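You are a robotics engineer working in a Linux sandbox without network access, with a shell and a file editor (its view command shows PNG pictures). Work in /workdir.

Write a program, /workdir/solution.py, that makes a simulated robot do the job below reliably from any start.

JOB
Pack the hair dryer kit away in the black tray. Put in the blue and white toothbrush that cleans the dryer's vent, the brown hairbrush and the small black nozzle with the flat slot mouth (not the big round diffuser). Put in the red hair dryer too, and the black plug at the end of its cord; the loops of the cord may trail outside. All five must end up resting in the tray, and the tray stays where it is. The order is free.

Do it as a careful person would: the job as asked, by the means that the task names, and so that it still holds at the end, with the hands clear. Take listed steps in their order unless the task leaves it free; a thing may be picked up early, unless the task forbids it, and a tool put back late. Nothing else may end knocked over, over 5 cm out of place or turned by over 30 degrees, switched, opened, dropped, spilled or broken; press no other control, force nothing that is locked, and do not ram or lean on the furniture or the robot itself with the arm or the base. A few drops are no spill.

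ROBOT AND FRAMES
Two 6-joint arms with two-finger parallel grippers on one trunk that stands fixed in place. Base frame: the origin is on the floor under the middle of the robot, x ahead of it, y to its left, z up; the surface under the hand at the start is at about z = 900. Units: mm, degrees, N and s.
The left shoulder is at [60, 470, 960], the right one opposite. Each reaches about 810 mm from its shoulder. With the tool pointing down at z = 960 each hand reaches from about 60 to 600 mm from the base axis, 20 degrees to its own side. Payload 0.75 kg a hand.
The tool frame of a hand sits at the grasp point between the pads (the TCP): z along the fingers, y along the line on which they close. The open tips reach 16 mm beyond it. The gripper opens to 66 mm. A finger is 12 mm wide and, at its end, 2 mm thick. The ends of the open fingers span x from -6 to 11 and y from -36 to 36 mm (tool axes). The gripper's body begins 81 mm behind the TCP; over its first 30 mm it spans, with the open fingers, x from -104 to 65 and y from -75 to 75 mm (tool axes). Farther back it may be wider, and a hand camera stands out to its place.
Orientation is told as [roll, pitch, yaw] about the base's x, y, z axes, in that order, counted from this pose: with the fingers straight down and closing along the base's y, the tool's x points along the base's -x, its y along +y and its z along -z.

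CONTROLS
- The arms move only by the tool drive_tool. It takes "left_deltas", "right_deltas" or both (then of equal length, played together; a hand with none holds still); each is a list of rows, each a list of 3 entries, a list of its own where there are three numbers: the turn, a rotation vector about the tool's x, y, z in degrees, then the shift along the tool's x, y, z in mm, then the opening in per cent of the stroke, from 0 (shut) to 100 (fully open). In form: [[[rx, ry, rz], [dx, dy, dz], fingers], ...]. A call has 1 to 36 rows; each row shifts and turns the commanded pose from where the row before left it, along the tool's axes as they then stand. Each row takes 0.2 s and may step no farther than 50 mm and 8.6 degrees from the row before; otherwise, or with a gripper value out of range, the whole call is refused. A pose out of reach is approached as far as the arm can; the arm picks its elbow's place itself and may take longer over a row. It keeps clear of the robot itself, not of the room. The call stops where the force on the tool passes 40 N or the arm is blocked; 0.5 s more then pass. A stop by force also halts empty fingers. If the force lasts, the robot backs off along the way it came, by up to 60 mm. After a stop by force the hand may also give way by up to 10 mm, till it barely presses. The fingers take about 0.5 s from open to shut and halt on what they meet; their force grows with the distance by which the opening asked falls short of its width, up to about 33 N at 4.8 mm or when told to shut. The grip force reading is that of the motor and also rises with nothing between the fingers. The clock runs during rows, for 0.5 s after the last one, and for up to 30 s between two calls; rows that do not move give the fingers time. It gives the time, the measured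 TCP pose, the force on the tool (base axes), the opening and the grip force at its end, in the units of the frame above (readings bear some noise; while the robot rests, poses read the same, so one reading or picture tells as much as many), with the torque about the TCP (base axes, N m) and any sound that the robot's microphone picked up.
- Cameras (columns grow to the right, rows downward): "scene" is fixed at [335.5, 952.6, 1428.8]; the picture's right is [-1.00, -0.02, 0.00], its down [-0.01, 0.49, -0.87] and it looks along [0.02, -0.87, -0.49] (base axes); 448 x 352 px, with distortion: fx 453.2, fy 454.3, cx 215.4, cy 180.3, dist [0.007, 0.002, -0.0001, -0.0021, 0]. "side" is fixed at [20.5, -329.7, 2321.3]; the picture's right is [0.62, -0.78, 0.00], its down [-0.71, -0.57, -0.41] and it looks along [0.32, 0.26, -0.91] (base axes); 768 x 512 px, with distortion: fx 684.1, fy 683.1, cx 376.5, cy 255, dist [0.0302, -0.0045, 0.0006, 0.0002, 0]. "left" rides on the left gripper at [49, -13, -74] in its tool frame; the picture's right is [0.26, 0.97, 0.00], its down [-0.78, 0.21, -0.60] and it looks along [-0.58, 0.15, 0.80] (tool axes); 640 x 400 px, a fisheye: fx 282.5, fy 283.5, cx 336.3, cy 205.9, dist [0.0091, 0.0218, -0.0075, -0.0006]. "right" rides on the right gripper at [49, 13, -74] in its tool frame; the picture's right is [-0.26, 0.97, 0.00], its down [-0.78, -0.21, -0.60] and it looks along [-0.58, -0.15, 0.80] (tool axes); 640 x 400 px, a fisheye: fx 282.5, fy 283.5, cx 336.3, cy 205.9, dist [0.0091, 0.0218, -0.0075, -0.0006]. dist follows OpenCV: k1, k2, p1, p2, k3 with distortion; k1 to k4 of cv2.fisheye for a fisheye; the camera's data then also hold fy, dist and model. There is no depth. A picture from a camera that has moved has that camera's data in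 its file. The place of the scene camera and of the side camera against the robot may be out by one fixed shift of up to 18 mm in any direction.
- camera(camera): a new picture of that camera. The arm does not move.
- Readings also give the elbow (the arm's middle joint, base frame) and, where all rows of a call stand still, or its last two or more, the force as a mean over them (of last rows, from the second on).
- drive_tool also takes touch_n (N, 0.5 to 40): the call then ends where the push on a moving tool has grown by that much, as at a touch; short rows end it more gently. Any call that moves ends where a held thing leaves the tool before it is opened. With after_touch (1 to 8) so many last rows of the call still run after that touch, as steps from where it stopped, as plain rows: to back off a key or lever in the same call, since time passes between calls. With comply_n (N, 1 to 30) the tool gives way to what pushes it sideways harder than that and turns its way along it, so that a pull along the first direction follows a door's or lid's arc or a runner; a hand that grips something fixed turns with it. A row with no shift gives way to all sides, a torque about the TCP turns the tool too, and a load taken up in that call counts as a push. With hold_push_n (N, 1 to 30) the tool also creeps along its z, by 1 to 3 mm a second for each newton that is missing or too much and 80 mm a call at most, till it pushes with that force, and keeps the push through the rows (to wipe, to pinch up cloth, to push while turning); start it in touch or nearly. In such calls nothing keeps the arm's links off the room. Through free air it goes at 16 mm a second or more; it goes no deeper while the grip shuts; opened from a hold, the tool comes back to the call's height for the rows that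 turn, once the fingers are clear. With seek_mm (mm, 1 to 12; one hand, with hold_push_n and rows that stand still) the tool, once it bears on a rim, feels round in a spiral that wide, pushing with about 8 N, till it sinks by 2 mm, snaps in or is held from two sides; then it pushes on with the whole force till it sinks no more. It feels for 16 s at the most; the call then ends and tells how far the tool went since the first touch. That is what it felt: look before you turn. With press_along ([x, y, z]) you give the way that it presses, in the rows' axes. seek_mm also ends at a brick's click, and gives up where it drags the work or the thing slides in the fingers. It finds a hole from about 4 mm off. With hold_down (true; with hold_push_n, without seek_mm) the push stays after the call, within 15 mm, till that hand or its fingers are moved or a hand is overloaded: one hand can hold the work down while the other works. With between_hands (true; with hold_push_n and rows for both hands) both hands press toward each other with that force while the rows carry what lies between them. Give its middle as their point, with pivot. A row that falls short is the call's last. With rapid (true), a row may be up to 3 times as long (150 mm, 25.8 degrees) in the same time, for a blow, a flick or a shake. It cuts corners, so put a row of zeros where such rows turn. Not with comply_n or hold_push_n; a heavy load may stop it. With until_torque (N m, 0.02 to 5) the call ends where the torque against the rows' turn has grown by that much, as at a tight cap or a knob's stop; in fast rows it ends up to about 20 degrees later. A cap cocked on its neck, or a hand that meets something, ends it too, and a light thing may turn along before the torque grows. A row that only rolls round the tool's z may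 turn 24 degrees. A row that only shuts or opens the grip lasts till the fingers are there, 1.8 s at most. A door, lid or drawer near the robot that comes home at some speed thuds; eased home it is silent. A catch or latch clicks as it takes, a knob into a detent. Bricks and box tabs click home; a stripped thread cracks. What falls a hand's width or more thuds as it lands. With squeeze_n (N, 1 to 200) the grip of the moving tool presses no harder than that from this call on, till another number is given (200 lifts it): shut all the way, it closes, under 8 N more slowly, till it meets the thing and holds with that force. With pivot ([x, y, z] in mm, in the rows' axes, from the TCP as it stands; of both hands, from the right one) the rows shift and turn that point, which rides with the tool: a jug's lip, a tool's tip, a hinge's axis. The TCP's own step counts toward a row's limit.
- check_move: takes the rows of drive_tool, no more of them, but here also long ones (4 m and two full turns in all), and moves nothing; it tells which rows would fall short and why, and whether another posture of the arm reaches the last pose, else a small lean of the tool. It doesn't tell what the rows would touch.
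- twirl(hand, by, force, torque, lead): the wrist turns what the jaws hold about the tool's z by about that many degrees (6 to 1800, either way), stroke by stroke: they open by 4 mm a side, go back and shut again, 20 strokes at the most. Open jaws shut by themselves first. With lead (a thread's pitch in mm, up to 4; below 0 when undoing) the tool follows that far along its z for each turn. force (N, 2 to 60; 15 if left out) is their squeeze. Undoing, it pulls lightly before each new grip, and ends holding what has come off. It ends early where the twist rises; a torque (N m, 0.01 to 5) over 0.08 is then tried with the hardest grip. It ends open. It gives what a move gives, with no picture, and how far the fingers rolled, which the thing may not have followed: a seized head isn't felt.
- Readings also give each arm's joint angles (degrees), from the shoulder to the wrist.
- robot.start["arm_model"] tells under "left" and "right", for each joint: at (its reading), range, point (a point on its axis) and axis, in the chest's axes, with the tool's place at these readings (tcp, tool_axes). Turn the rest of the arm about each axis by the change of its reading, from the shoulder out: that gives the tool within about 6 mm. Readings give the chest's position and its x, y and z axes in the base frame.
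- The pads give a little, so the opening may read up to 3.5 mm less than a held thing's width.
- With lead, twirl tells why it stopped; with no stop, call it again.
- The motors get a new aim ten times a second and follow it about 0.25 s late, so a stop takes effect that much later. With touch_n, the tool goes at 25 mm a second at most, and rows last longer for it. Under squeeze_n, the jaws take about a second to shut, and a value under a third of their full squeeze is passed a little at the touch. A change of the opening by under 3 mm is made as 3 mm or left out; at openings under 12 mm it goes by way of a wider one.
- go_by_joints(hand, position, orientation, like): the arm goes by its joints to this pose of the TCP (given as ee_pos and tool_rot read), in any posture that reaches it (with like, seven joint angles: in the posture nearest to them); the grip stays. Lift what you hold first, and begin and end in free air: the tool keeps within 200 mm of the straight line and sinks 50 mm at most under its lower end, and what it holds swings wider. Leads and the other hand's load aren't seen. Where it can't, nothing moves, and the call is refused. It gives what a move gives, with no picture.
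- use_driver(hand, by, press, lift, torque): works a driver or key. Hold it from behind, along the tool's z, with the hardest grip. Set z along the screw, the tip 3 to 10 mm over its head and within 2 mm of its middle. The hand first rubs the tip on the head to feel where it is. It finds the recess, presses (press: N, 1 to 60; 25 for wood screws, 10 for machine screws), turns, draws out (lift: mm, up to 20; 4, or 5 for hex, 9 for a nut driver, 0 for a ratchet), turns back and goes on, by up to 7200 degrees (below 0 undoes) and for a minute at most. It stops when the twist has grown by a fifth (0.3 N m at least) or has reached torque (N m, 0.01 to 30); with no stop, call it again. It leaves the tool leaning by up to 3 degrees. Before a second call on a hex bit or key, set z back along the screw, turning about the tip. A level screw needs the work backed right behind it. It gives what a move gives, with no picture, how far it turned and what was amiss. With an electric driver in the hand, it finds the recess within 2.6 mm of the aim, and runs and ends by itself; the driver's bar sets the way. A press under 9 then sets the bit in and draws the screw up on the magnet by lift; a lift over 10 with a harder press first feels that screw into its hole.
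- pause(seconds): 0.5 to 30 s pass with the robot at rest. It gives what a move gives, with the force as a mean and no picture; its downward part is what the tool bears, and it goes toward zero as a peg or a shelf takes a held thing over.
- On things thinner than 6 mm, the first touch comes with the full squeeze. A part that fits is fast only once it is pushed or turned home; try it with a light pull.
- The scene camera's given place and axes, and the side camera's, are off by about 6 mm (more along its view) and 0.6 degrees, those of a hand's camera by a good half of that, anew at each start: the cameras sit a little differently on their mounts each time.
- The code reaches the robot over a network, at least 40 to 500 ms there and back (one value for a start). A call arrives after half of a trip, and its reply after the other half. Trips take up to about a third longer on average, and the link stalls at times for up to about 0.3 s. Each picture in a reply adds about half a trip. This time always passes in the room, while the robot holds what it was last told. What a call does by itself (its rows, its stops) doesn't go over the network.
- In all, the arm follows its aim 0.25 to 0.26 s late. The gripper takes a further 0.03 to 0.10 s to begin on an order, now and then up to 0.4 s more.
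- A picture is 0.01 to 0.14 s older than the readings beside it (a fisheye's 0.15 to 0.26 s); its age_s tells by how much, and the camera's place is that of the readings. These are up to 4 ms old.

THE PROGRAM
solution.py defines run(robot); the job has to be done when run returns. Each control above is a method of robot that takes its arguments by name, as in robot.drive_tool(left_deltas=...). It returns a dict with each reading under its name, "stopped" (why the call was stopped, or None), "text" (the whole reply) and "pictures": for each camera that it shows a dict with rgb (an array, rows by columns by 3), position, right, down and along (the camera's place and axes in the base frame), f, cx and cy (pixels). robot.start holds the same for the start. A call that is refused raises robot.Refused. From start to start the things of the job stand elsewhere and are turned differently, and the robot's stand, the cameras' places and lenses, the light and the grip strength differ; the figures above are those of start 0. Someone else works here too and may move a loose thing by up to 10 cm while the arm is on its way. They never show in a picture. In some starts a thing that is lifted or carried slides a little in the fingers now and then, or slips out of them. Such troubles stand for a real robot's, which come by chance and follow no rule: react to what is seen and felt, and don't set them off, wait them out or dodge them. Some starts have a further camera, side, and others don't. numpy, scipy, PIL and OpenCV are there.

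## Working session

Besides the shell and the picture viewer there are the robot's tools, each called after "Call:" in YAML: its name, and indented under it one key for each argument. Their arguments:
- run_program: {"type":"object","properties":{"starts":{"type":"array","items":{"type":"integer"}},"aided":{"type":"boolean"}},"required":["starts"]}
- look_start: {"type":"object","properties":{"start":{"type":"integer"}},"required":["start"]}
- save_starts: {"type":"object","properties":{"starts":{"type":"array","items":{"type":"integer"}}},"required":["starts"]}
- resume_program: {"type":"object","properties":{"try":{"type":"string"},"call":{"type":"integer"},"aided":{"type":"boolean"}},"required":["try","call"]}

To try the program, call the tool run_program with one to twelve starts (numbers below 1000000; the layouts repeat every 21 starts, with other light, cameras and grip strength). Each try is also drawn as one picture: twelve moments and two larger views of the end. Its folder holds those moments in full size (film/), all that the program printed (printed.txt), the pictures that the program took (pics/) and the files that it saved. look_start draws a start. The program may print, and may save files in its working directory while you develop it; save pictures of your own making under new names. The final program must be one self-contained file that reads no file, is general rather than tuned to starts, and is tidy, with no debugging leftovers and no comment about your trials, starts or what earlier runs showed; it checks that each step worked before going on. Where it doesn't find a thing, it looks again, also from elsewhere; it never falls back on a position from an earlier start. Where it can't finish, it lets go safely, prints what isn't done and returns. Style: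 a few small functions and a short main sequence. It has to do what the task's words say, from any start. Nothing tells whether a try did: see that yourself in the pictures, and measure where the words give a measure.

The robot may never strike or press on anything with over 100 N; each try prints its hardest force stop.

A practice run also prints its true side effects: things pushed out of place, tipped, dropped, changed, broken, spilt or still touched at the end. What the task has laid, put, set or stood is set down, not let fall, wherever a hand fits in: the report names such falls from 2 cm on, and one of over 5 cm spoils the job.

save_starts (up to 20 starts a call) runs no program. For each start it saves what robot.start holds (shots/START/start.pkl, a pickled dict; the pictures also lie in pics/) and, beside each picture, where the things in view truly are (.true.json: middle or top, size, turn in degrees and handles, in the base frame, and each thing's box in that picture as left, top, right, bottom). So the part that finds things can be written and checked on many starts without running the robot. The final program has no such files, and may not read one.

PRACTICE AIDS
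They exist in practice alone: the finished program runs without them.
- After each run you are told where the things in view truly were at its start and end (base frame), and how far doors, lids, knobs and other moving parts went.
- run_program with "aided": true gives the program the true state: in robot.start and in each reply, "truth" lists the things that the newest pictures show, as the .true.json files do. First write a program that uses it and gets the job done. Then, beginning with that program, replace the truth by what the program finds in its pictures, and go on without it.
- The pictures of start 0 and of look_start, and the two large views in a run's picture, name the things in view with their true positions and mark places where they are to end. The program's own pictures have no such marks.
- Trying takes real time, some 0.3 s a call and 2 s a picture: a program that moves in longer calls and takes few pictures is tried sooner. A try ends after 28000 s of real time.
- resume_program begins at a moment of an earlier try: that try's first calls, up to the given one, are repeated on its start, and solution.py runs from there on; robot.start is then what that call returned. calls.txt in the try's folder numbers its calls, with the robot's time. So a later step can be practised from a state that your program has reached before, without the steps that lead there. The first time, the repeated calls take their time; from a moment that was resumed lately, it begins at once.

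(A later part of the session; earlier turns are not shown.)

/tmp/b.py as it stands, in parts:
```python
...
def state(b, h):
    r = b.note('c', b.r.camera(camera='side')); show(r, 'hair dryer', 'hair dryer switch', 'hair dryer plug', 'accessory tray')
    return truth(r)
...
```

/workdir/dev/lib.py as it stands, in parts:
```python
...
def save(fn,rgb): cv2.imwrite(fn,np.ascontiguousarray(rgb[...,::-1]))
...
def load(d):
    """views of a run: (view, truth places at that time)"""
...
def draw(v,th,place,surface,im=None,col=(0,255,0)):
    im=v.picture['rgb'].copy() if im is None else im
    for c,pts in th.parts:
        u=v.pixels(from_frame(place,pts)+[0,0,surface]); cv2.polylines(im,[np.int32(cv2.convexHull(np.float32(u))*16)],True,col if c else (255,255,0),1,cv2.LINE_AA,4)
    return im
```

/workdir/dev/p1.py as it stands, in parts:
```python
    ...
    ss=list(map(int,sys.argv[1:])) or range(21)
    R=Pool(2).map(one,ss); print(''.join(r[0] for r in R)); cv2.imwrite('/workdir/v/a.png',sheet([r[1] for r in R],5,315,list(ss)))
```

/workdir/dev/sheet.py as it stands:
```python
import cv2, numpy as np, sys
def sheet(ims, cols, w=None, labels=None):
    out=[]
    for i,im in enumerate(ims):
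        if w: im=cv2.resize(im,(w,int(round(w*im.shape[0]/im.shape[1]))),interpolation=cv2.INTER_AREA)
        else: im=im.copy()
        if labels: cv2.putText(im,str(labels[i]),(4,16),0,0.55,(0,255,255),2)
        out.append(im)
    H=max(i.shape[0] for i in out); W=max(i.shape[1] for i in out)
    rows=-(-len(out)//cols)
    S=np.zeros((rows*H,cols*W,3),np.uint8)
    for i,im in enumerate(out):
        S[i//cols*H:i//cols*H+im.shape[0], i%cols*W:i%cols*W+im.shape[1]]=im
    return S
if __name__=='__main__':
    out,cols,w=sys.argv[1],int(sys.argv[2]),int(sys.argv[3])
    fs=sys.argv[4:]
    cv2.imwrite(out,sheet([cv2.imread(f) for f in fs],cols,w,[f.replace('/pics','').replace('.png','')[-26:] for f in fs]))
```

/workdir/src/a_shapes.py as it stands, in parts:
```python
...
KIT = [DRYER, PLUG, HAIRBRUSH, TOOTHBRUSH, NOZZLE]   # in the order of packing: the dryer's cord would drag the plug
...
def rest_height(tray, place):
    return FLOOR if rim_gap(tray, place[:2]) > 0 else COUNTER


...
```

```bash
cd /workdir; cat src/d_plan.py src/e_handle.py src/f_job.py
```

```text
# ---------------------------------------------------------------- planning

@cache
def profile(thing):
    """A map of how high a thing stands, round its origin."""
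    grid, heights = grid_round((0, 0), 160, 2, 1), 0
    for _, points in thing.parts:
        faces = ConvexHull(points).equations
        levels = -grid @ faces[:, [0, 1, 3]].T / np.where(np.abs(faces[:, 2]) > 1e-6, faces[:, 2], 1e-6)
        top, bottom = levels[..., faces[:, 2] >= -1e-6].min(-1), levels[..., faces[:, 2] < -1e-6].max(-1)
        heights = np.maximum(heights, top * (top >= bottom))
    return np.float32(heights)


class Relief:
    """A map of how high the counter, the tray and the things on them stand."""
    CORNER, CELL, CELLS = np.array([100., -800.]), 2., (850, 400)

    def __init__(self, tray, lying):
        grid = np.stack(np.meshgrid(*map(np.arange, self.CELLS[::-1])), -1) * self.CELL + self.CORNER
        gap = rim_gap(tray, grid)
        self.heights = np.select([gap > 0, gap > -11], [FLOOR, RIM], COUNTER).astype(np.float32)
        for thing, place in lying:
            layer = cv2.remap(profile(thing), np.float32(to_frame(place, grid) / 2 + 80), None, cv2.INTER_NEAREST)
            self.heights = np.maximum(self.heights, (layer + rest_height(tray, place)) * (layer > 0), dtype=np.float32)

    def sample(self, layer, points):
        cells = np.clip(np.round((points[..., :2] - self.CORNER) / self.CELL), 0, np.array(self.CELLS[::-1]) - 1).astype(int)
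        return layer[cells[..., 1], cells[..., 0]]

    def height(self, points, margin):
        """The greatest height within the margin round each point."""
        size = 2 * int(margin / self.CELL) + 1
        return self.sample(cv2.dilate(self.heights, cv2.getStructuringElement(cv2.MORPH_ELLIPSE, (size, size))), points)

    def room(self, points):
        """How far the tray's floor is free round each point."""
        return self.sample(self.CELL * cv2.distanceTransform(np.uint8(self.heights == FLOOR), cv2.DIST_L2, 5), points)


def hand_points(poses, opening):
    """The corners of the fingers, the gripper's body and its cameras."""
    corners = [(x, opening / 2 + y, z) for xs, y, z in (((-6, 11), 3, 16), ((-9, 12), 9, 2), ((-12, 14), 16, -15), ((-16, 16), 26, -40))
               for x in xs] + [(-25, 75, -81), (25, 75, -81), (65, 25, -72), (-60, 30, -81), (-104, 30, -81)]
    corners = np.array(corners + [(x, -y, z) for x, y, z in corners])
    return poses[..., None, :3] + corners @ np.swapaxes(tool_axes(poses), -1, -2)


def hand_at(place, grasps, height):
    """The hand's poses for grasps (slide, height, turn, lean, roll) of a thing at a place. Broadcasts."""
    slide, above, turn, lean, roll = np.moveaxis(grasps, -1, 0)
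    x, y = np.moveaxis(from_frame(place, np.stack([slide, 0 * slide], -1)), -1, 0)
    return np.stack(np.broadcast_arrays(x, y, height + above, place[..., 2] + turn, lean, roll), -1)


def grasps_of(thing):
    """The ways to hold a thing with the fingertips above what it lies on, and a cost for each."""
    height, _, opening = thing.grip
    grasps = np.array(list(product(thing.slides, [0], thing.turns, range(-25, 36, 5), range(-thing.roll, thing.roll + 1, 4))), float)
    lowest = hand_points(hand_at(np.zeros(3), grasps, 0), opening)[..., 2].min(-1)
    grasps[:, 1] = np.maximum(height - 16 * (1 - np.cos(np.radians(grasps[:, 3]))), min(height - 16, 2) - lowest)
    slide, _, turn, lean, roll = grasps.T
    return grasps, np.abs(slide) / 12 + np.abs(wrap(2 * turn)) / 25 + (lean / np.where(lean > 0, 14, 10)) ** 2 + (roll / 7) ** 2


def reach_cost(arm, poses):
    """What speaks against poses for which the arm has to stretch, with the room to lift from them."""
    stretch = np.linalg.norm(arm.wrist(raised(poses, 35)), axis=-1)
    return (np.maximum(stretch - 565, 0) / 9) ** 2 + 1e3 * (stretch > 598)


def hand_cost(arm, poses, opening, relief, surface):
    """What speaks against having the hand at these poses: the arm's limits, or things in its way."""
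    cost, points = reach_cost(arm, poses) + 1e3 * (np.abs(arm.twist(poses)) > 160), hand_points(poses, opening)
    for margin, weight in ((0, 100), (4, 8), (8, 3), (14, 1)):
        height = relief.height(points, margin)
        cost = cost + weight * ((height > surface) & (height + margin > points[..., 2])).any(-1)
    return cost


def crowding(room):
    return (np.maximum(24 - room, 0) / 5) ** 2


def wish(thing, slots, tray, where):
    """What speaks against places in the tray's frame: the cord is to lead out over the right rim, uncrossed."""
    x, y, yaw = slots.T
    if thing is DRYER:
        plug = to_frame(tray, where[PLUG])[0] if PLUG in where else -TRAY[0]
        return ((yaw - 85) / 12) ** 2 + np.abs(y + 30) / 20 + (np.maximum(min(plug, -40) + 75 - x, 0) / 12) ** 2
    if thing is PLUG:
        return ((yaw - 130) / 25) ** 2 + ((y + 65) / 15) ** 2 + ((x + 110) / 35) ** 2
    return 0


class Choices:
    """The grasps with which a thing can be taken from where it lies, and the places in the tray for it."""

    def __init__(self, thing, where, tray, arms, overhang=False):
        place, others = where[thing], [(other, lying) for other, lying in where.items() if other is not thing]
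        self.thing, self.relief, surface = thing, Relief(tray, others), rest_height(tray, place)
        around = Relief(tray, others + [(BARREL, place)]) if thing is DRYER else self.relief
        grasps, cost = grasps_of(thing)
        self.grasps = {}
        for arm in arms:
            total = cost + hand_cost(arm, hand_at(place, grasps, surface), thing.grip[2], around, surface)
            good = [i for i in np.argsort(total) if total[i] < 1e3][:200]
            if good:
                self.grasps[arm] = grasps[good], total[good]
        slots = np.array(list(product(range(-150, 151, 10), range(-100, 101, 10), range(*thing.yaws))), float)
        places, outline = from_frame(tray, slots) + [0, 0, tray[2]], footprint(thing)
        outline = outline[outline[:, 0] > -12] if overhang else outline
        room = self.relief.room(from_frame(places[:, None], outline)).min(-1)
        fingers = np.array([[0, 1], [0, -1]]) * (thing.grip[1] / 2 + 12)
        self.places = places[room > 3]
        self.outlines = from_frame(self.places[:, None], np.r_[outline, fingers])
        if not self.grasps or not len(self.places):
            raise Trouble(f'no way to bring the {thing.name} into the tray')
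        self.place_cost = (crowding(room) + wish(thing, slots, tray, where))[room > 3]
        self.cost = self.place_cost + np.min([(cost + reach_cost(arm, hand_at(self.places[:, None], grasps, FLOOR))).min(1)
                                              for arm, (grasps, cost) in self.grasps.items()], 0)


def arrange(choices, tray):
    """Books a place for each thing by moving them in turn; gives the first thing's cost for crowding the rest."""
    corner, random = tray[:2] - 220, np.random.default_rng(0)
    cells = [np.int32((c.outlines - corner) / 2) for c in choices]

    def crowded(k, booked):
        free = np.ones((220, 220), np.uint8)
        for other in booked.keys() - {k}:
            for _, points in choices[other].thing.parts:
                fill(free, (from_frame(choices[other].places[booked[other]], points[:, :2]) - corner) / 2, 0)
        room = cv2.distanceTransform(free, cv2.DIST_L2, 3) - cv2.distanceTransform(1 - free, cv2.DIST_L2, 3)
        return crowding(2 * np.minimum(room, 99)[cells[k][..., 1], cells[k][..., 0]].min(-1))

    def attempt():
        booked = {}
        for noise in (8, 2, 0, 0):
            for k in random.permutation(len(choices)):
                booked[k] = np.argmin(choices[k].cost + crowded(k, booked) + noise * random.gumbel(size=len(cells[k])))
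        return sum(choices[k].cost[i] + crowded(k, booked)[i] / 2 for k, i in booked.items()), booked

    return crowded(0, min((attempt() for _ in range(15 * len(choices) - 14)), key=lambda found: found[0])[1])


Plan = namedtuple('Plan', 'cost arm grasp goal')


def plan_move(todo, where, tray, arms, overhang=False):
    """The best arm, grasp and place in the tray for the first thing to do, leaving room for the rest.

    If no arm can take the dryer all the way, it is first laid over the rim, where the other arm reaches it."""
    own, rest = Choices(todo[0], where, tray, arms, overhang), []
    for thing in todo[1:]:
        with suppress(Trouble):
            rest.append(Choices(thing, where, tray, arms))
    extra, plans = arrange([own] + rest, tray), []
    best = np.argsort(own.cost + extra)[:300]
    for arm, (grasps, cost) in own.grasps.items():
        puts = hand_at(own.places[best, None], grasps, FLOOR)
        total = cost + (own.place_cost + extra)[best, None] + hand_cost(arm, puts, own.thing.grip[1] + 14, own.relief, FLOOR)
        i, j = np.unravel_index(total.argmin(), total.shape)
        plans.append(Plan(total[i, j], arm, grasps[j], own.places[best[i]]))
    plan = min(plans, key=lambda plan: plan.cost)
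    if own.thing is DRYER and plan.cost > 45 and not overhang and rim_gap(tray, where[DRYER][:2]) < -50:
        return plan_move(todo[:1], where, tray, arms, overhang=True)
    if plan.cost > 1e3:
        raise Trouble(f'no way to bring the {own.thing.name} into the tray')
    return plan


# ---------------------------------------------------------------- handling

SAFE = 1025.   # the TCP's height between jobs


def above(arm, pose):
    """The pose drawn back to the safe height."""
    return arm.within_reach(backed(pose, max(SAFE - pose[2], 0) / -tool_axes(pose)[2, 2]))


def travel(arm, goal):
    """Takes the empty hand up, over to the goal and down to it."""
    if arm.pose[2] < SAFE - 15:
        arm.move(above(arm, arm.pose), step=20)
    arm.opening = STROKE
    arm.move(above(arm, goal))
    if goal[2] < SAFE:
        arm.move(goal, step=20)


def park(arm):
    pose = np.r_[arm.shoulder[:2] + [230, 60 * arm.side], 1100, 0, 0, 0]
    if np.linalg.norm(arm.pose[:3] - pose[:3]) > 30:
        travel(arm, pose)


def look(arm):
    arm.read(arm.robot.pause(seconds=.5))
    return View(arm, arm.robot.camera(camera=arm.name)['pictures'][arm.name])


def tour(arm, poses, middle=(0, 0)):
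    """Views from poses, which are given for the left arm and counted from the middle."""
    views = []
    for pose in np.array(poses) * [1, arm.side, 1, arm.side, 1, arm.side] + [*middle[:2], 0, 0, 0, 0]:
        with suppress(Trouble):
            travel(arm, arm.within_reach(pose, 575))
            views.append(look(arm))
    return views


def take(arm, thing, pose):
    """Comes down round a thing in steps that correct each other, and shuts the fingers on it."""
    arm.opening = thing.grip[2]
    for distance in (32, 18, 7, 0):
        miss = arm.move(backed(pose, distance), step=8)
        trace('   take', distance, arm.pose - backed(pose, distance))
        if distance < 30 and miss > 12:
            raise Trouble(f'the fingers met something over the {thing.name}')
    arm.set_fingers(0)
    trace('   width', arm.width)
    check_hold(arm, thing)


def holds(arm, thing):
    return arm.opening == 0 and .45 * thing.grip[1] < arm.width < thing.grip[1] + 12


def check_hold(arm, thing):
    if not holds(arm, thing):
        raise Trouble(f'the {thing.name} is not in the fingers')


def held_at(poses, grasp):
    """The places of a thing that is held with the grasp by a hand at the poses."""
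    places = poses[..., [0, 1, 3]] - [0, 0, grasp[2]]
    return from_frame(places, (-grasp[0], 0, 0)) + places * [0, 0, 1]


def carry_height(arm, thing, plan, relief, start):
    """The height of the TCP at which the thing and the hand clear all that lies on their way."""
    poses = arm.path(start, hand_at(plan.goal, plan.grasp, FLOOR), 15)
    under = relief.height(from_frame(held_at(poses, plan.grasp)[:, None], footprint(thing)), 8).max()
    points = hand_points(poses, thing.grip[1])
    return max(under + plan.grasp[1], (relief.height(points, 6) - points[..., 2] + poses[:, 2:3]).max()) + 16


def bring(arm, thing, plan, relief):
    """Lifts the held thing just clear of what is in its way, carries it over and sets it down."""
    start, put = arm.pose, hand_at(plan.goal, plan.grasp, FLOOR)
    height = carry_height(arm, thing, plan, relief, start)
    lifted, over = raised(start, height - start[2]), raised(put, height - put[2])
    trace('   height', height - start[2])
    for pose in (raised(start, 15), lifted, *arm.path(lifted, over, 110), raised(put, 18), raised(put, 8), raised(put, 2), raised(put, -2)):
        arm.move(arm.within_reach(pose, 598), step=20 if pose[2] > height - 1 else 8)
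        trace('   bring', pose[:3], arm.pose - pose, arm.width)
        check_hold(arm, thing)


def let_go(arm, thing, plan, relief):
    """Opens the fingers a little and draws back. A thing that is still in the air is lowered first."""
    under = relief.height(from_frame(held_at(arm.pose, plan.grasp), footprint(thing)), 0).max()
    if holds(arm, thing) and arm.pose[2] > under + plan.grasp[1] + 8:
        with suppress(Trouble):
            arm.move(raised(arm.pose, under + plan.grasp[1] - arm.pose[2]), step=6)
    arm.set_fingers(min(max(arm.width, thing.grip[1]) + 14, STROKE))
    arm.move(arm.within_reach(backed(arm.pose, 35), 598), step=10)


# ---------------------------------------------------------------- the job

SWEEP = [(250, 380, 1170, 0, 5, 0), (300, 380, 1170, 0, 28, 0), (450, 370, 1120, 0, 32, 0), (400, 260, 1120, 90, 0, 0),
         (330, 150, 1120, -10, 15, 0)]
ROUND_TRAY = [(-170, 20, 1110, -10, 20, 0), (-70, 50, 1090, -75, 12, 0), (-80, 80, 1080, -130, 0, 10), (-40, 130, 1090, -30, 25, 0),
              (-70, 40, 1090, 50, 0, -10)]
ERRORS = np.array([1, .6, .6, 3, 3, 3, .35, .35, .35])   # how far an arm's errors may be from zero


def apart(thing, first, second):
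    """How far the points of a thing lie apart at two places, at the most."""
    return np.linalg.norm(from_frame(first, footprint(thing)) - from_frame(second, footprint(thing)), axis=1).max()


class Scene:
    """The arms, and where the tray and the things were last seen."""

    def __init__(self, robot):
        self.arms = [Arm(robot, 'left'), Arm(robot, 'right')]
        self.tray, self.where = None, {}

    def use(self, arm):
        for other in self.arms:
            if other is not arm:
                park(other)
        return arm

    def others(self, thing):
        return [(other, place) for other, place in self.where.items() if other is not thing]

    def unpacked(self):
        return [thing for thing in KIT if thing not in self.where or rim_gap(
            self.tray, from_frame(self.where[thing], footprint(thing))).min() < -6]

    def note(self, thing, sightings):
        """Takes the best sighting for the thing's place; with no good one, the thing is lost."""
        sightings = sorted((s for s in sightings if not mistaken(thing, s.place, self.others(thing))), key=rank)
        trace('   note', thing.name, *[f'{s.score:.2f} {np.round(s.place)}' for s in sightings[:3]], truth(thing))
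        before = self.where.pop(thing, np.zeros(3))
        if sightings and sightings[0].score > thing.enough:
            self.where[thing] = place = sightings[0].place
            if thing is NOZZLE:   # it is the same when turned round
                place[2] = before[2] + wrap(2 * (place[2] - before[2])) / 2

    def follow(self, thing, views, half):
        self.note(thing, locate(thing, views, self.tray, self.where[thing], half))

    def follow_tray(self, views):
        place, agreeing = fit_tray(views, self.tray, ERRORS / 1e3)
        trace('   tray', place - self.tray, agreeing, truth(None))
        if agreeing > 100 and np.linalg.norm((place - self.tray) * [1, 1, 4]) > 8:
            self.tray = place


def survey(scene):
    """Looks over the counter with both hands, calibrates them on the tray and finds the things."""
    views, first = [], scene.tray is None
    for arm in scene.arms:
        sweep = tour(scene.use(arm), SWEEP)
        place_camera(sweep)
        views += sweep
    tray = spot_tray(views)
    for arm in scene.arms[::-1]:
        views += tour(scene.use(arm), ROUND_TRAY, tray)
    tray, agreeing = fit_tray(views, tray, ERRORS if first else ERRORS / 5)
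    trace('survey', tray, agreeing, truth(None), *[x for a in scene.arms for x in (a.errors, a.eye)])
    if agreeing < 500:
        raise Trouble('the tray is not found')
    scene.tray, scene.where = tray, {}
    for thing in DRYER, HAIRBRUSH, TOOTHBRUSH, NOZZLE, PLUG:
        scene.note(thing, search(thing, views, tray, scene.others(thing)))


def aim(scene, thing, plan):
    """Hovers over a thing until it is seen just where it was expected; gives the pose for the grasp."""
    arm, planned = plan.arm, scene.where[thing]

    def pose():
        return hand_at(scene.where[thing], plan.grasp, rest_height(scene.tray, scene.where[thing]))

    travel(arm, above(arm, pose()))
    for count in range(5):
        expected = scene.where[thing]
        scene.follow(thing, [look(arm)], 100)
        if thing not in scene.where or apart(thing, scene.where[thing], planned) > 25:
            raise Trouble(f'the {thing.name} is not where it was')
        if count and apart(thing, scene.where[thing], expected) < 12:
            return pose()
        arm.move(arm.within_reach(backed(pose(), 65), 595), step=20)
    raise Trouble(f'the {thing.name} is not seen clearly')


def pack(scene, todo):
    """Brings the first of these things into the tray, and looks at where it has come to lie."""
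    thing, plan = todo[0], plan_move(todo, scene.where, scene.tray, scene.arms)
    trace('PLAN', thing.name, plan.arm.name, plan.cost, 'grasp', plan.grasp, 'goal', plan.goal, to_frame(scene.tray, plan.goal))
    arm, relief = scene.use(plan.arm), Relief(scene.tray, scene.others(thing))
    pose = aim(scene, thing, plan)
    try:
        take(arm, thing, pose)
        bring(arm, thing, plan, relief)
    finally:
        scene.where[thing] = held_at(arm.pose, plan.grasp)
        let_go(arm, thing, plan, relief)
        travel(arm, above(arm, arm.pose))
        views = [look(arm)] + tour(arm, ROUND_TRAY[:1], scene.tray)
        scene.follow_tray(views)
        scene.follow(thing, views, 70)


def inspect(scene):
    """Looks at the tray and all that should be in it."""
    views = tour(scene.use(scene.arms[0]), ROUND_TRAY[:4], scene.tray)
    scene.follow_tray(views)
    for thing in KIT:
        scene.follow(thing, views, 30)


def run(robot):
    scene, surveys = Scene(robot), 0
    for _ in range(25):
        try:
            todo = [thing for thing in scene.unpacked() if thing in scene.where]
            if len(scene.where) < len(KIT) and surveys < 4:
                surveys += 1
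                survey(scene)
            elif todo:
                pack(scene, todo)
            elif len(scene.where) < len(KIT):
                break
            else:
                inspect(scene)
                if not scene.unpacked():
                    break
        except (Trouble, robot.Refused) as trouble:
            print(f'Trying again: {trouble}.')
            trace('TROUBLE', trouble)
    for arm in scene.arms:
        with suppress(Trouble, robot.Refused):
            park(arm)
    missing = [thing.name for thing in scene.unpacked()]
    print(f'Not done: not seen in the tray: {", ".join(missing)}.' if missing else 'Done: all five things lie in the tray.')
```

```bash
cd /workdir; cat dev/lib.py dev/spy.py dev/truth.py dev/build.sh
```

```text
import sys,glob,json,pickle,time; sys.path.insert(0,'/workdir/dev')
for _f in sorted(glob.glob('/workdir/src/[a-f]_*.py'))+['/workdir/dev/truth.py']: exec(compile(open(_f).read(),_f,'exec'))
from sheet import sheet
def trace(*a): pass
def truth(t): return ''
np.set_printoptions(linewidth=200,suppress=True,precision=1)
def save(fn,rgb): cv2.imwrite(fn,np.ascontiguousarray(rgb[...,::-1]))
class Fake:
    def __init__(s,start): s.start=start
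def shot(s):
    d=pickle.load(open(f'/workdir/shots/{s}/start.pkl','rb')); th=[]
    for f in glob.glob(f'/workdir/shots/{s}/pics/*.true.json'): th+=json.load(open(f))['things']
    P=true_places(th)
    if 'hair dryer' not in P or 'plug' not in P:
        c=np.array([t for t in th if t['name']=='hair dryer'][0]['centre'][:2]); P['hair dryer']=np.r_[c+[22.5,21.4],-57.5]; P['plug']=np.r_[c+[-227,296],180]
    return d,P
def load(d):
    """views of a run: (view, truth places at that time)"""
    L=pickle.load(open(f'/workdir/runs/{d}/log.pkl','rb')); st=L[0][-1]; arms={n:Arm(Fake(st),n) for n in('left','right')}
    s=int(d.split('start')[1]); P=dict(shot(s%21)[1]); out=[]
    for e in L[1:]:
        r=e[-1]
        if 'left_ee_pos' in r:
            for a in arms.values(): a.read(r)
        if 'truth' in r and r.get('pictures'): P.update(true_places(r['truth']))
        for c,p in r.get('pictures',{}).items():
            if c in arms: out.append((View(arms[c],p),dict(P)))
    return arms,out
ERR=np.array([1.,.6,.6,3,3,3,.35,.35,.35])
def dif(p,q,th): 
    d=np.r_[to_frame(q,p[:2]),wrap(p[2]-q[2])]
    if th is NOZZLE: d[2]=wrap(2*d[2])/2
    return d
def draw(v,th,place,surface,im=None,col=(0,255,0)):
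    im=v.picture['rgb'].copy() if im is None else im
    for c,pts in th.parts:
        u=v.pixels(from_frame(place,pts)+[0,0,surface]); cv2.polylines(im,[np.int32(cv2.convexHull(np.float32(u))*16)],True,col if c else (255,255,0),1,cv2.LINE_AA,4)
    return im


import pickle as _pickle
_STATE = []
_look = look
def look(arm):
    v = _look(arm); _STATE.append((arm.name, arm.errors, arm.eye)); trace('   look', len(_STATE) - 1, 'call', len(_LOG) - 1, arm.name, arm.pose) if len(_STATE) > 20 else 0; return v
_LOG = []
np.set_printoptions(suppress=True, linewidth=200)
_F = open('trace.txt', 'w')
def trace(*a):
    import builtins
    builtins.print(*[np.round(x, 1) if isinstance(x, (np.ndarray, float, np.floating)) else x for x in a], file=_F, flush=True)
_TRUE = {}
def truth(thing):
    return 'TRUE ' + str(np.round(_TRUE.get(thing.name if thing else 'tray', 0)))
class _Spy:
    def __init__(s, robot):
        s._r = robot; s.start = robot.start; s.Refused = robot.Refused; _LOG.append(('start', {}, robot.start))
    def __getattr__(s, name):
        def call(**kw):
            rep = getattr(s._r, name)(**kw); _LOG.append((name, kw, rep))
            if rep.get('pictures') and 'truth' in rep: _TRUE.update(true_places(rep['truth']))
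            return rep
        return call
_run = run
def run(robot):
    try: _run(_Spy(robot))
    except Exception:
        import traceback; trace(traceback.format_exc()); raise
    finally: _pickle.dump(_LOG, open('log.pkl', 'wb')); _pickle.dump(_STATE, open('state.pkl', 'wb'))


def true_places(things):
    T = {t['name']: t for t in things}; out = {}
    def at(t, yaw, u, v=0): return np.r_[from_frame((*t['centre'][:2], yaw), (u, v)), wrap(yaw)]
    if 'accessory tray' in T: t = T['accessory tray']; out['tray'] = at(t, (t['yaw'] + 180) % 180 - 90, 0)
    if 'hair dryer switch' in T:
        t = T['hair dryer switch']; out['hair dryer'] = at(t, np.degrees(np.arctan2(t['axis'][1], t['axis'][0])) + 183.5, 13, -5)
    if 'hair dryer plug' in T: t = T['hair dryer plug']; out['plug'] = at(t, t['yaw'] + 88, 0)
    if 'toothbrush' in T: t = T['toothbrush']; out['toothbrush'] = at(t, t['yaw'], -22)
    if 'hairbrush' in T: t = T['hairbrush']; out['hairbrush'] = at(t, t['yaw'], -30)
    if 'concentrator nozzle' in T: t = T['concentrator nozzle']; out['nozzle'] = at(t, t['yaw'], 0)
    return out
cd /workdir; cat src/[a-f]_*.py dev/truth.py dev/spy.py > solution.py; python -m pyflakes solution.py 2>/dev/null; python -c "import ast;ast.parse(open('solution.py').read())"; wc -l solution.py
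```

```bash
cd /workdir; grep -v "take\|bring\|look" runs/011_start6/trace.txt | cut -c1-220 | head -90
```

```text
survey [519.3 129.1  -0.2] 2541 TRUE [520. 130.   0.] [ 1.1  0.1  0.4 -2.9  0.1  3.9 -0.1 -0.1  0.1] [ 47.1 -12.4 -71.9] [-0.9 -0.3  0.3  1.8  1.8 -1.6 -0.1 -0.2  0.3] [ 51.5  15.5 -77.7]
   note hair dryer 0.50 [ 676. -314.  -60.] 0.41 [ 710. -435.  126.] 0.24 [-36. -60.  44.] TRUE [ 673. -315.  -57.]
   note hairbrush 0.79 [458. 466. 152.] 0.34 [484. 450. -40.] 0.17 [-68. 412. -84.] TRUE [458. 468. 150.]
   note toothbrush 0.64 [558. 346. -14.] 0.60 [544. 350. 164.] 0.21 [ 625.  270. -180.] TRUE [564. 346. -16.]
   note nozzle 0.84 [370. 343.   4.] 0.84 [ 370.  343. -176.] 0.56 [160. 524.   0.] TRUE [372. 344.   4.]
   note plug 0.82 [ 427.  -40. -178.] 0.52 [ 525. -202.   10.] 0.48 [546. 253. -14.] TRUE [ 426.  -40. -180.]
PLAN hair dryer right 38.8 grasp [ 0.  29.8  0.  35.  16. ] goal [479.   39.3  64.8] [-40.  -90.   64.8]
   note hair dryer 0.52 [ 676. -322.  -62.] 0.12 [ 666. -300.  116.] TRUE [ 673. -315.  -57.]
   note hair dryer 0.42 [ 676. -320.  -58.] 0.12 [ 670. -306.  112.] TRUE [ 673. -315.  -57.]
   width 35.5
   height 33.2
   tray [ 0.6 -3.5 -0. ] 222 TRUE [520. 130.   0.]
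   note hair dryer 0.45 [476.  38.  64.] 0.16 [537.   4. 118.] 0.10 [ 470.   24. -110.] TRUE [482.  38.  67.]
PLAN hair dryer left 14.7 grasp [  0.   28.1 180.   10.   16. ] goal [509.2  99.2  64.8] [-10.  -30.   64.8]
   note hair dryer 0.41 [487.  18.  78.] 0.31 [509.   4.  86.] 0.13 [537. -20. -86.] TRUE [482.  38.  67.]
TROUBLE the hair dryer is not where it was
PLAN hair dryer left 18.6 grasp [  0.   28.7 180.   15.   16. ] goal [509.2  99.2  64.8] [-10.  -30.   64.8]
   note hair dryer 0.42 [476.  31.  74.] 0.30 [501.  -5.  94.] 0.15 [ 448.   23. -120.] TRUE [482.  38.  67.]
   note hair dryer 0.39 [474.  33.  74.] 0.30 [491.   4.  88.] 0.13 [520.  -0. -70.] TRUE [482.  38.  67.]
   width 35.9
   height 29.0
   tray [ 0.3 -0.7 -0.1] 284 TRUE [520. 130.   0.]
   note hair dryer 0.37 [521.  75.  80.] 0.12 [556.  44. -82.] TRUE [519. 101.  62.]
PLAN hair dryer left 12.7 grasp [  0.   28.7 180.   15.   16. ] goal [499.2  99.2  69.8] [-20.  -30.   69.8]
   note hair dryer 0.40 [514.  91.  72.] 0.17 [483. -14. 152.] 0.11 [ 477.   88. -110.] TRUE [519. 101.  62.]
TROUBLE the hair dryer is not where it was
PLAN plug left 16.1 grasp [  0.  23. 180.  20. -12.] goal [429.1  69.4 129.8] [-90.  -60.  129.8]
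   note plug 0.52 [496.   8.  14.] 0.52 [488. -54. -62.] 0.44 [512.   5. 170.] TRUE [ 345.  -43. -159.]
TROUBLE the plug is not where it was
survey [519.1 129.6  -0.1] 2271 TRUE [520. 130.   0.] [ 1.1  0.2  0.4 -2.9  0.1  4.  -0.1 -0.2  0.1] [ 47.5 -12.5 -72.8] [-0.9 -0.4  0.3  1.7  1.8 -1.5 -0.1 -0.2  0.3] [ 51.5  15.4 -78. ]
   note hair dryer 0.49 [523.  91.  68.] 0.36 [ 581.  191. -104.] 0.22 [ 658.  147. -126.] TRUE [519. 101.  62.]
   note hairbrush 0.71 [458. 466. 152.] 0.35 [484. 450. -40.] 0.18 [350. 133. -88.] TRUE [458. 468. 150.]
   note toothbrush 0.63 [558. 347. -14.] 0.60 [544. 350. 164.] 0.22 [-50. 206.  80.] TRUE [564. 346. -16.]
   note nozzle 0.83 [370. 344.   4.] 0.83 [ 370.  344. -176.] 0.55 [156. 527.   0.] TRUE [372. 344.   4.]
   note plug 0.83 [ 346.  -42. -158.] 0.66 [ 470. -156. -148.] 0.50 [ 468. -158.   40.] TRUE [ 345.  -43. -159.]
PLAN plug left 6.3 grasp [  0.   21.9 180.   10.  -12. ] goal [439.   69.7 129.9] [-80.  -60.  129.9]
   note plug 0.87 [ 344.  -42. -158.] 0.46 [362.   6. 168.] 0.40 [334. -44.  22.] TRUE [ 345.  -43. -159.]
   note plug 0.85 [ 344.  -42. -158.] 0.55 [368.   5.  16.] 0.37 [336. -43.  24.] TRUE [ 345.  -43. -159.]
   width 23.1
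   height 38.0
   tray [-0.3  0.7  0.1] 298 TRUE [520. 130.   0.]
   note plug 0.69 [422.  42. 154.] 0.41 [442.  51. -10.] 0.37 [353.   0. 170.] TRUE [420.  43. 159.]
PLAN hairbrush left 15.8 grasp [-40.   20.7   0.    5.    4. ] goal [529.2 219.6 349.9] [ 10.   90.  349.9]
   note hairbrush 0.72 [461. 467. 150.] 0.22 [444. 480. -46.] TRUE [458. 468. 150.]
   note hairbrush 0.77 [460. 468. 150.] 0.25 [452. 481. -40.] TRUE [458. 468. 150.]
   width 27.9
   height 37.6
   tray [0.1 0.5 0. ] 315 TRUE [520. 130.   0.]
   note hairbrush 0.79 [527. 221. -12.] 0.36 [498. 227. 168.] 0.30 [549. 255. -42.] TRUE [539. 220. -11.]
PLAN toothbrush left 4.8 grasp [ 0. 15.  0.  0.  0.] goal [429.1 169.7 279.9] [-90.   40.  279.9]
   note toothbrush 0.70 [560. 347. -14.] 0.64 [544. 352. 164.] 0.24 [576. 251. -88.] TRUE [564. 346. -16.]
   note toothbrush 0.74 [558. 347. -16.] 0.65 [543. 352. 164.] 0.20 [562. 222.  88.] TRUE [564. 346. -16.]
   width 13.7
   height 95.1
   tray [-0.   0.8  0.2] 379 TRUE [520. 130.   0.]
   note toothbrush 0.81 [428. 168. -80.] 0.62 [425. 187.  98.] TRUE [433. 165. -81.]
PLAN nozzle left 3.4 grasp [  0.   22.1 180.   10.    4. ] goal [389.1 109.7 149.9] [-130.   -20.   149.9]
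   note nozzle 0.76 [378. 346.   0.] 0.76 [ 378.  346. -180.] 0.19 [426. 246. 130.] TRUE [372. 344.   4.]
   note nozzle 0.79 [378. 347.   6.] 0.79 [ 378.  347. -174.] 0.13 [426. 248. 144.] TRUE [372. 344.   4.]
   width 44.3
   height 37.6
   tray [-0.9  0.3 -0.2] 378 TRUE [520. 130.   0.]
   note nozzle 0.49 [398. 103. 118.] 0.49 [398. 103. -60.] 0.19 [343.  50. -88.] TRUE [405. 104. 150.]
   tray [-0.2  0.2 -0.1] 733 TRUE [520. 130.   0.]
   note hair dryer 0.54 [534.  88.  78.] 0.08 [526.  56. -86.] TRUE [529.  97.  71.]
   note plug TRUE [420.  43. 159.]
   note hairbrush 0.67 [529. 221. -10.] 0.40 [499. 225. 172.] TRUE [539. 220. -11.]
   note toothbrush 0.77 [429. 167. -80.] 0.63 [426. 186. 100.] TRUE [433. 165. -81.]
   note nozzle 0.48 [406. 107. 148.] 0.47 [406. 107. -30.] TRUE [405. 104. 150.]
survey [518.5 130.   -0.1] 2391 TRUE [520. 130.   0.] [ 1.1  0.2  0.4 -2.9  0.1  4.  -0.1 -0.2  0.1] [ 47.5 -12.6 -73. ] [-0.8 -0.4  0.4  1.7  1.8 -1.6 -0.1 -0.2  0.3] [ 51.4  15.4 -78. ]
   note hair dryer 0.50 [536.  87.  78.] 0.34 [589. 190. -96.] 0.23 [ 658.  164. -118.] TRUE [529.  97.  71.]
   note hairbrush 0.60 [528. 221. -10.] 0.33 [503. 227. 162.] 0.20 [685. 132. 138.] TRUE [539. 220. -11.]
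   note toothbrush 0.83 [429. 168. -80.] 0.70 [426. 187. 100.] 0.22 [ 623.  272. -180.] TRUE [433. 165. -81.]
   note nozzle 0.57 [156. 527.   0.] 0.57 [ 156.  527. -180.] 0.54 [ 152. -525.    0.] TRUE [405. 104. 150.]
   note plug 0.65 [ 470. -170. -156.] 0.61 [532. 244.  -2.] 0.59 [532. 244.  -2.] TRUE [420.  43. 159.]
PLAN plug right 17.1 grasp [  0.   22.2 180.   30.    8. ] goal [398.3  40.2 179.9] [-120.   -90.   179.9]
   note plug 0.56 [ 466. -172. -152.] 0.55 [ 438. -180.   12.] TRUE [420.  43. 159.]
TROUBLE the plug is not where it was
survey [518.5 129.8  -0.1] 2382 TRUE [520. 130.   0.] [ 1.1  0.2  0.4 -2.9  0.1  3.9 -0.1 -0.2  0.2] [ 47.5 -12.5 -73. ] [-0.8 -0.4  0.4  1.8  1.7 -1.5 -0.1 -0.2  0.3] [ 51.6  15.4 -77.9]
   note hair dryer 0.40 [530.  88.  78.] 0.35 [593. 187. -98.] 0.24 [ 658.  164. -118.] TRUE [529.  97.  71.]
   note hairbrush 0.60 [529. 221. -10.] 0.32 [503. 227. 162.] 0.19 [499.   5.   0.] TRUE [539. 220. -11.]
   note toothbrush 0.83 [430. 167. -80.] 0.70 [426. 187. 100.] 0.21 [ 629.  272. -180.] TRUE [433. 165. -81.]
   note nozzle 0.57 [ 158.  526. -180.] 0.56 [158. 525.   0.] 0.54 [ 152. -524.    0.] TRUE [405. 104. 150.]
   note plug 0.65 [ 470. -170. -158.] 0.60 [532. 244.  -2.] 0.60 [534. 244.  -2.] TRUE [420.  43. 159.]
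PLAN plug right 16.6 grasp [  0.   22.2 180.   30.    8. ] goal [398.3  40.1 179.9] [-120.   -90.   179.9]
   note plug 0.57 [ 468. -170. -154.] 0.56 [ 438. -180.   12.] TRUE [420.  43. 159.]
TROUBLE the plug is not where it was
PLAN nozzle left 1.3 grasp [  0.  19. 180.   0.   0.] goal [398.3  60.1 239.9] [-120.   -70.   239.9]
   note nozzle 0.31 [ 192.  446. -120.] 0.31 [191. 446.  70.] TRUE [405. 104. 150.]
TROUBLE the nozzle is not where it was
```

```bash
cd /workdir; grep -v "take\|bring" runs/011_start2/trace.txt | cut -c1-220 | head -110; cat dev/sheet.py
```

```text
survey [465.   35.    0.9] 2587 TRUE [470.  30.   0.] [-0.6  0.4 -0.  -0.7  3.2 -3.1  0.2 -0.1 -0.1] [ 49.1 -10.9 -72.5] [ 1.8  0.3 -0.  -2.9 -0.6 -3.5 -0.2 -0.3  0.1] [ 51.7  17.8 -76.6]
   note hair dryer 0.62 [ 630. -404.  -58.] 0.38 [ 648. -532.  122.] 0.18 [-195. -691.  150.] TRUE [ 623. -415.  -57.]
   note hairbrush 0.88 [458. 462. -56.] 0.36 [438. 490. 130.] 0.18 [-128.  423.  -72.] TRUE [471. 455. -56.]
   note toothbrush 0.75 [-154.  676.  -68.] 0.70 [511. 232.   2.] 0.68 [ 496.  232. -178.] TRUE [522. 227.   3.]
   note nozzle 0.81 [334. 236. -18.] 0.80 [334. 235. 162.] 0.54 [148. 530.   0.] TRUE [342. 232. -19.]
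   note plug 0.89 [ 376. -136. -178.] 0.54 [-116.  174.   82.] 0.49 [-113.  180. -100.] TRUE [ 376. -140. -180.]
PLAN hair dryer right 8.9 grasp [ 0.  22.9  0.  30.   0. ] goal [475.5   5.1  65.9] [ 10.  -30.   65.9]
   look 20 call 67 right [ 599.7 -355.5 1021.   -58.    29.9   -0.7]
   note hair dryer 0.52 [ 628. -405.  -60.] 0.15 [ 612. -372.  112.] TRUE [ 623. -415.  -57.]
   look 21 call 70 right [ 612.4 -377.8  978.2  -59.9   30.3    0.1]
   note hair dryer 0.41 [ 624. -406.  -66.] 0.14 [ 615. -376.  108.] TRUE [ 623. -415.  -57.]
   look 22 call 73 right [ 610.8 -375.7  979.5  -66.2   30.2   -0.1]
   note hair dryer 0.38 [ 630. -406.  -58.] 0.11 [ 622. -390.  110.] TRUE [ 623. -415.  -57.]
   look 23 call 76 right [ 612.4 -378.6  973.1  -57.8   29.7   -0.5]
   note hair dryer 0.42 [ 624. -406.  -66.] 0.14 [ 612. -374.  112.] TRUE [ 623. -415.  -57.]
   look 24 call 79 right [ 610.7 -375.4  986.6  -66.    30.1    0.6]
   note hair dryer 0.36 [ 620. -401.  -70.] 0.17 [ 614. -374.  108.] TRUE [ 623. -415.  -57.]
TROUBLE the hair dryer is not where it was
PLAN hair dryer right 13.5 grasp [ 0.  22.1  0.  35.   0. ] goal [485.4  15.3  80.9] [ 20.  -20.   80.9]
   look 25 call 83 right [ 582.2 -340.  1030.1  -69.9   34.8    0.5]
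   note hair dryer 0.54 [ 631. -406.  -54.] 0.13 [ 619. -386.  112.] TRUE [ 623. -415.  -57.]
TROUBLE the hair dryer is not where it was
PLAN hair dryer right 8.9 grasp [ 0.  22.9  0.  30.   0. ] goal [475.5   5.1  65.9] [ 10.  -30.   65.9]
   look 26 call 86 right [ 595.8 -358.  1019.4  -54.    29.9   -0.9]
   note hair dryer 0.52 [ 628. -405.  -60.] 0.15 [ 612. -372.  114.] TRUE [ 623. -415.  -57.]
   look 27 call 89 right [ 611.6 -378.2  985.9  -59.9   30.1    0.8]
   note hair dryer 0.41 [ 622. -406.  -68.] 0.19 [ 614. -374.  110.] TRUE [ 623. -415.  -57.]
TROUBLE the hair dryer is not where it was
PLAN hair dryer right 13.0 grasp [ 0.  22.1  0.  35.   0. ] goal [485.4  15.3  80.9] [ 20.  -20.   80.9]
   look 28 call 93 right [ 587.1 -342.5 1031.8  -68.1   35.2    0.4]
   note hair dryer 0.54 [ 630. -406.  -58.] 0.14 [ 620. -386.  112.] TRUE [ 623. -415.  -57.]
TROUBLE the hair dryer is not where it was
PLAN hair dryer right 8.9 grasp [ 0.  22.9  0.  30.   0. ] goal [475.5   5.1  65.9] [ 10.  -30.   65.9]
   look 29 call 96 right [ 598.4 -356.7 1018.9  -58.1   29.8   -0.4]
   note hair dryer 0.53 [ 629. -406.  -60.] 0.13 [ 618. -384.  114.] TRUE [ 623. -415.  -57.]
   look 30 call 99 right [ 613.2 -378.5  984.9  -60.1   30.     0.5]
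   note hair dryer 0.41 [ 628. -406.  -60.] 0.18 [ 614. -374.  110.] TRUE [ 623. -415.  -57.]
   width 33.2
   height 35.9
   look 31 call 126 right [ 452.5  -46.5 1029.8   66.    30.2   -0. ]
   look 32 call 129 right [ 283.   -19.  1109.6   10.    20.6   -0.4]
   tray [ 2.  -1.  -0.3] 271 TRUE [470.  30.   0.]
   note hair dryer 0.43 [476.   3.  66.] 0.09 [ 476.  -15. -110.] TRUE [487.   1.  68.]
PLAN plug right 5.3 grasp [ 0.  17.5  0.   0.  -4. ] goal [386.2 -36.3 120.9] [-80.  -70.  120.9]
   look 33 call 132 right [ 376.4 -145.  1024.  -178.1    0.4   -4.3]
   note plug 0.75 [ 356. -137. -160.] 0.62 [292. -64.  80.] 0.45 [295. -72. -70.] TRUE [ 355. -141. -162.]
TROUBLE the plug is not where it was
PLAN plug right 5.3 grasp [  0.   17.5 180.    0.    4. ] goal [386.2 -36.3 120.9] [-80.  -70.  120.9]
   look 34 call 135 right [ 358.1 -142.6 1020.8   19.9   -0.3    3.9]
   note plug 0.87 [ 357. -137. -158.] 0.52 [293. -46. -74.] 0.41 [ 347. -140.   18.] TRUE [ 355. -141. -162.]
   look 35 call 138 right [ 357.1 -141.3  987.6   21.9    0.4    4.2]
   note plug 0.89 [ 356. -137. -158.] 0.51 [292. -30. -78.] 0.42 [ 346. -140.   18.] TRUE [ 355. -141. -162.]
   width 24.0
   height 36.4
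   look 36 call 160 right [ 376.4  -43.1 1030.5  -59.     0.4    3.9]
   look 37 call 163 right [ 282.1  -18.9 1109.4    9.5   20.    -0.2]
   tray [ 0.3 -0.5 -0.1] 272 TRUE [470.  30.   0.]
   note plug 0.43 [395. -90.  18.] 0.34 [398. -93.  18.] 0.33 [407. -79. 170.] TRUE [380. -43. 152.]
   look 38 call 167 left [ 248.4  381.7 1170.3    0.1    5.3    0.6]
   look 39 call 170 left [ 300.8  377.8 1169.    -0.2   27.7   -0.2]
   look 40 call 173 left [ 450.8  370.9 1120.5    0.3   31.8    0.1]
   look 41 call 176 left [ 401.2  259.3 1119.1   89.9    0.3   -0.5]
   look 42 call 179 left [ 328.5  150.3 1117.5  -10.1   14.8    0.4]
   look 43 call 183 right [ 249.7 -379.  1168.    -0.4    4.7   -0.6]
   look 44 call 186 right [ 300.9 -378.5 1169.2    0.2   28.    -0.2]
   look 45 call 189 right [ 449.4 -372.  1121.7    0.    31.9    0. ]
   look 46 call 192 right [ 401.8 -258.9 1119.2  -90.     0.1    0.1]
   look 47 call 195 right [ 330.  -148.8 1114.9    9.9   14.8   -0.8]
   look 48 call 198 right [ 283.7  -19.9 1113.3    9.8   20.4   -0.2]
   look 49 call 201 right [ 362.8  -56.5 1090.1   75.3   12.4    0.4]
   look 50 call 204 right [ 372.8  -62.8 1077.9  130.    -0.2   -9.9]
   look 51 call 207 right [ 424.8  -97.6 1088.1   30.1   24.5    0.1]
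   look 52 call 210 right [ 356.8  -60.8 1093.8  -49.9    0.3   10.7]
   look 53 call 214 left [ 294.6   52.6 1104.9   -9.6   19.9    1.1]
   look 54 call 217 left [ 396.3   82.9 1087.9  -75.1   12.1   -0.2]
   look 55 call 220 left [ 383.1  111.5 1078.4 -129.9   -0.1    9.4]
   look 56 call 223 left [ 424.1  162.1 1090.7  -30.4   25.    -0.6]
   look 57 call 226 left [ 385.9   80.7 1092.7   50.3    0.3  -10.2]
survey [464.5  34.8   0.7] 2471 TRUE [470.  30.   0.] [-0.6  0.4 -0.  -0.6  3.2 -3.3  0.1 -0.2 -0.1] [ 49.  -11.  -72.4] [ 1.8  0.3 -0.  -2.9 -0.6 -3.3 -0.2 -0.3  0.1] [ 51.9  18.1 -77. ]
   note hair dryer 0.40 [478.  -2.  74.] 0.27 [ 550.   93. -100.] 0.26 [ 602.   77. -116.] TRUE [488.  -2.  69.]
   note hairbrush 0.86 [457. 462. -56.] 0.37 [438. 489. 128.] 0.17 [-76. 412. -80.] TRUE [471. 455. -56.]
   note toothbrush 0.73 [510. 232.   2.] 0.66 [ 496.  231. -178.] 0.37 [-146.  703.  -68.] TRUE [522. 227.   3.]
   note nozzle 0.82 [334. 236. -18.] 0.81 [334. 235. 164.] 0.53 [ 148.  528. -178.] TRUE [342. 232. -19.]
   note plug 0.63 [162. 496. 100.] 0.60 [ 173. -454. -102.] 0.55 [ 422. -255. -146.] TRUE [380. -43. 152.]
PLAN plug left 1.3 grasp [  0.   18.3 180.   15.    0. ] goal [355.3 -26.6 130.7] [-110.   -60.   130.7]
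   look 58 call 230 left [ 158.3  525.  1021.4  -80.3   17.     0.3]
   note plug 0.45 [184. 432. -76.] 0.44 [198. 398. 106.] TRUE [380. -43. 152.]
TROUBLE the plug is not where it was
   look 59 call 233 left [ 251.   378.8 1168.3    0.1    4.9    0.4]
   look 60 call 236 left [ 299.5  381.2 1167.6    0.    27.8    0. ]
   look 61 call 239 left [ 452.1  370.5 1120.5   -0.1   31.5    0.1]
   look 62 call 242 left [ 400.   258.2 1119.8   90.2    0.    -0.4]
   look 63 call 245 left [ 327.   149.5 1115.6  -10.4   14.6    0.9]
   look 64 call 249 right [ 251.2 -380.2 1169.4   -0.3    5.    -0.4]
   look 65 call 252 right [ 299.4 -378.6 1168.8    0.3   27.9    0. ]
   look 66 call 255 right [ 451.  -371.8 1120.6    0.    31.7   -0.1]
   look 67 call 258 right [ 401.1 -260.4 1120.6  -90.1    0.1    0.6]
   look 68 call 261 right [ 328.5 -149.6 1116.1    9.9   14.4   -0.8]
   look 69 call 264 right [ 281.9  -18.  1112.6    9.9   20.6   -0. ]
   look 70 call 267 right [ 364.4  -56.9 1089.9   75.    12.5    0.2]
   look 71 call 270 right [ 373.   -62.5 1076.7  130.4   -0.4   -9.4]
   look 72 call 273 right [ 423.2  -98.8 1088.    29.8   24.6    0.4]
   look 73 call 276 right [ 358.5  -59.2 1095.   -50.3    0.1   11. ]
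   look 74 call 280 left [ 293.8   51.6 1103.3   -9.9   19.6    1. ]
   look 75 call 283 left [ 396.1   82.3 1090.2  -75.    12.2    0.1]
   look 76 call 286 left [ 384.6  112.1 1077.6 -130.1   -0.1    9.4]
   look 77 call 289 left [ 423.3  162.7 1088.9  -29.8   25.2   -0.3]
   look 78 call 292 left [ 386.1   80.  1093.6   49.7   -0.   -10.2]
survey [465.3  35.5   0.8] 2487 TRUE [470.  30.   0.] [-0.7  0.4 -0.1 -0.7  3.2 -3.2  0.1 -0.1 -0.1] [ 49.  -11.1 -72.4] [ 1.8  0.3 -0.  -2.9 -0.7 -3.4 -0.2 -0.3  0.1] [ 51.9  17.9 -77. ]
   note hair dryer 0.39 [479.  -1.  72.] 0.36 [537. 101. -96.] 0.25 [ 603.   77. -118.] TRUE [488.  -2.  69.]
import cv2, numpy as np, sys
def sheet(ims, cols, w=None, labels=None):
    out=[]
    for i,im in enumerate(ims):
        if w: im=cv2.resize(im,(w,int(round(w*im.shape[0]/im.shape[1]))),interpolation=cv2.INTER_AREA)
        else: im=im.copy()
        if labels: cv2.putText(im,str(labels[i]),(4,16),0,0.55,(0,255,255),2)
        out.append(im)
    H=max(i.shape[0] for i in out); W=max(i.shape[1] for i in out)
    rows=-(-len(out)//cols)
    S=np.zeros((rows*H,cols*W,3),np.uint8)
    for i,im in enumerate(out):
        S[i//cols*H:i//cols*H+im.shape[0], i%cols*W:i%cols*W+im.shape[1]]=im
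    return S
if __name__=='__main__':
    out,cols,w=sys.argv[1],int(sys.argv[2]),int(sys.argv[3])
    fs=sys.argv[4:]
    cv2.imwrite(out,sheet([cv2.imread(f) for f in fs],cols,w,[f.replace('/pics','').replace('.png','')[-26:] for f in fs]))
```

```bash
cd /workdir; cat >> dev/lib.py <<'EOF'
def replay(d):
    """views of a full run with the calibration of the first survey"""
    arms,out=load(d); S=pickle.load(open(f'/workdir/runs/{d}/state.pkl','rb'))
    for name,err,eye in S[::-1][:max(len(S)-20,1)]: arms[name].errors,arms[name].eye=err,eye
    return arms,out
EOF
cat > dev/r1.py <<'EOF'
from lib import *
d=sys.argv[1]; arms,out=replay(d); ids=list(map(int,sys.argv[2:]))
ims=[]
for i in ids:
    v,P=out[i]; im=v.picture['rgb'].copy()
    im=np.uint8(255*(im/255.)**.6)
    for th in KIT:
        if th.name in P and len(sys.argv)>2: draw(v,th,P[th.name],rest_height(P['tray'],P[th.name]),im)
    ims.append(im)
save('/workdir/v/a.png',sheet(ims,2,None,ids))
EOF
cd dev; export OMP_NUM_THREADS=1; python r1.py 011_start2 36 37 48 49 50 51
```

```text
(no output)
```

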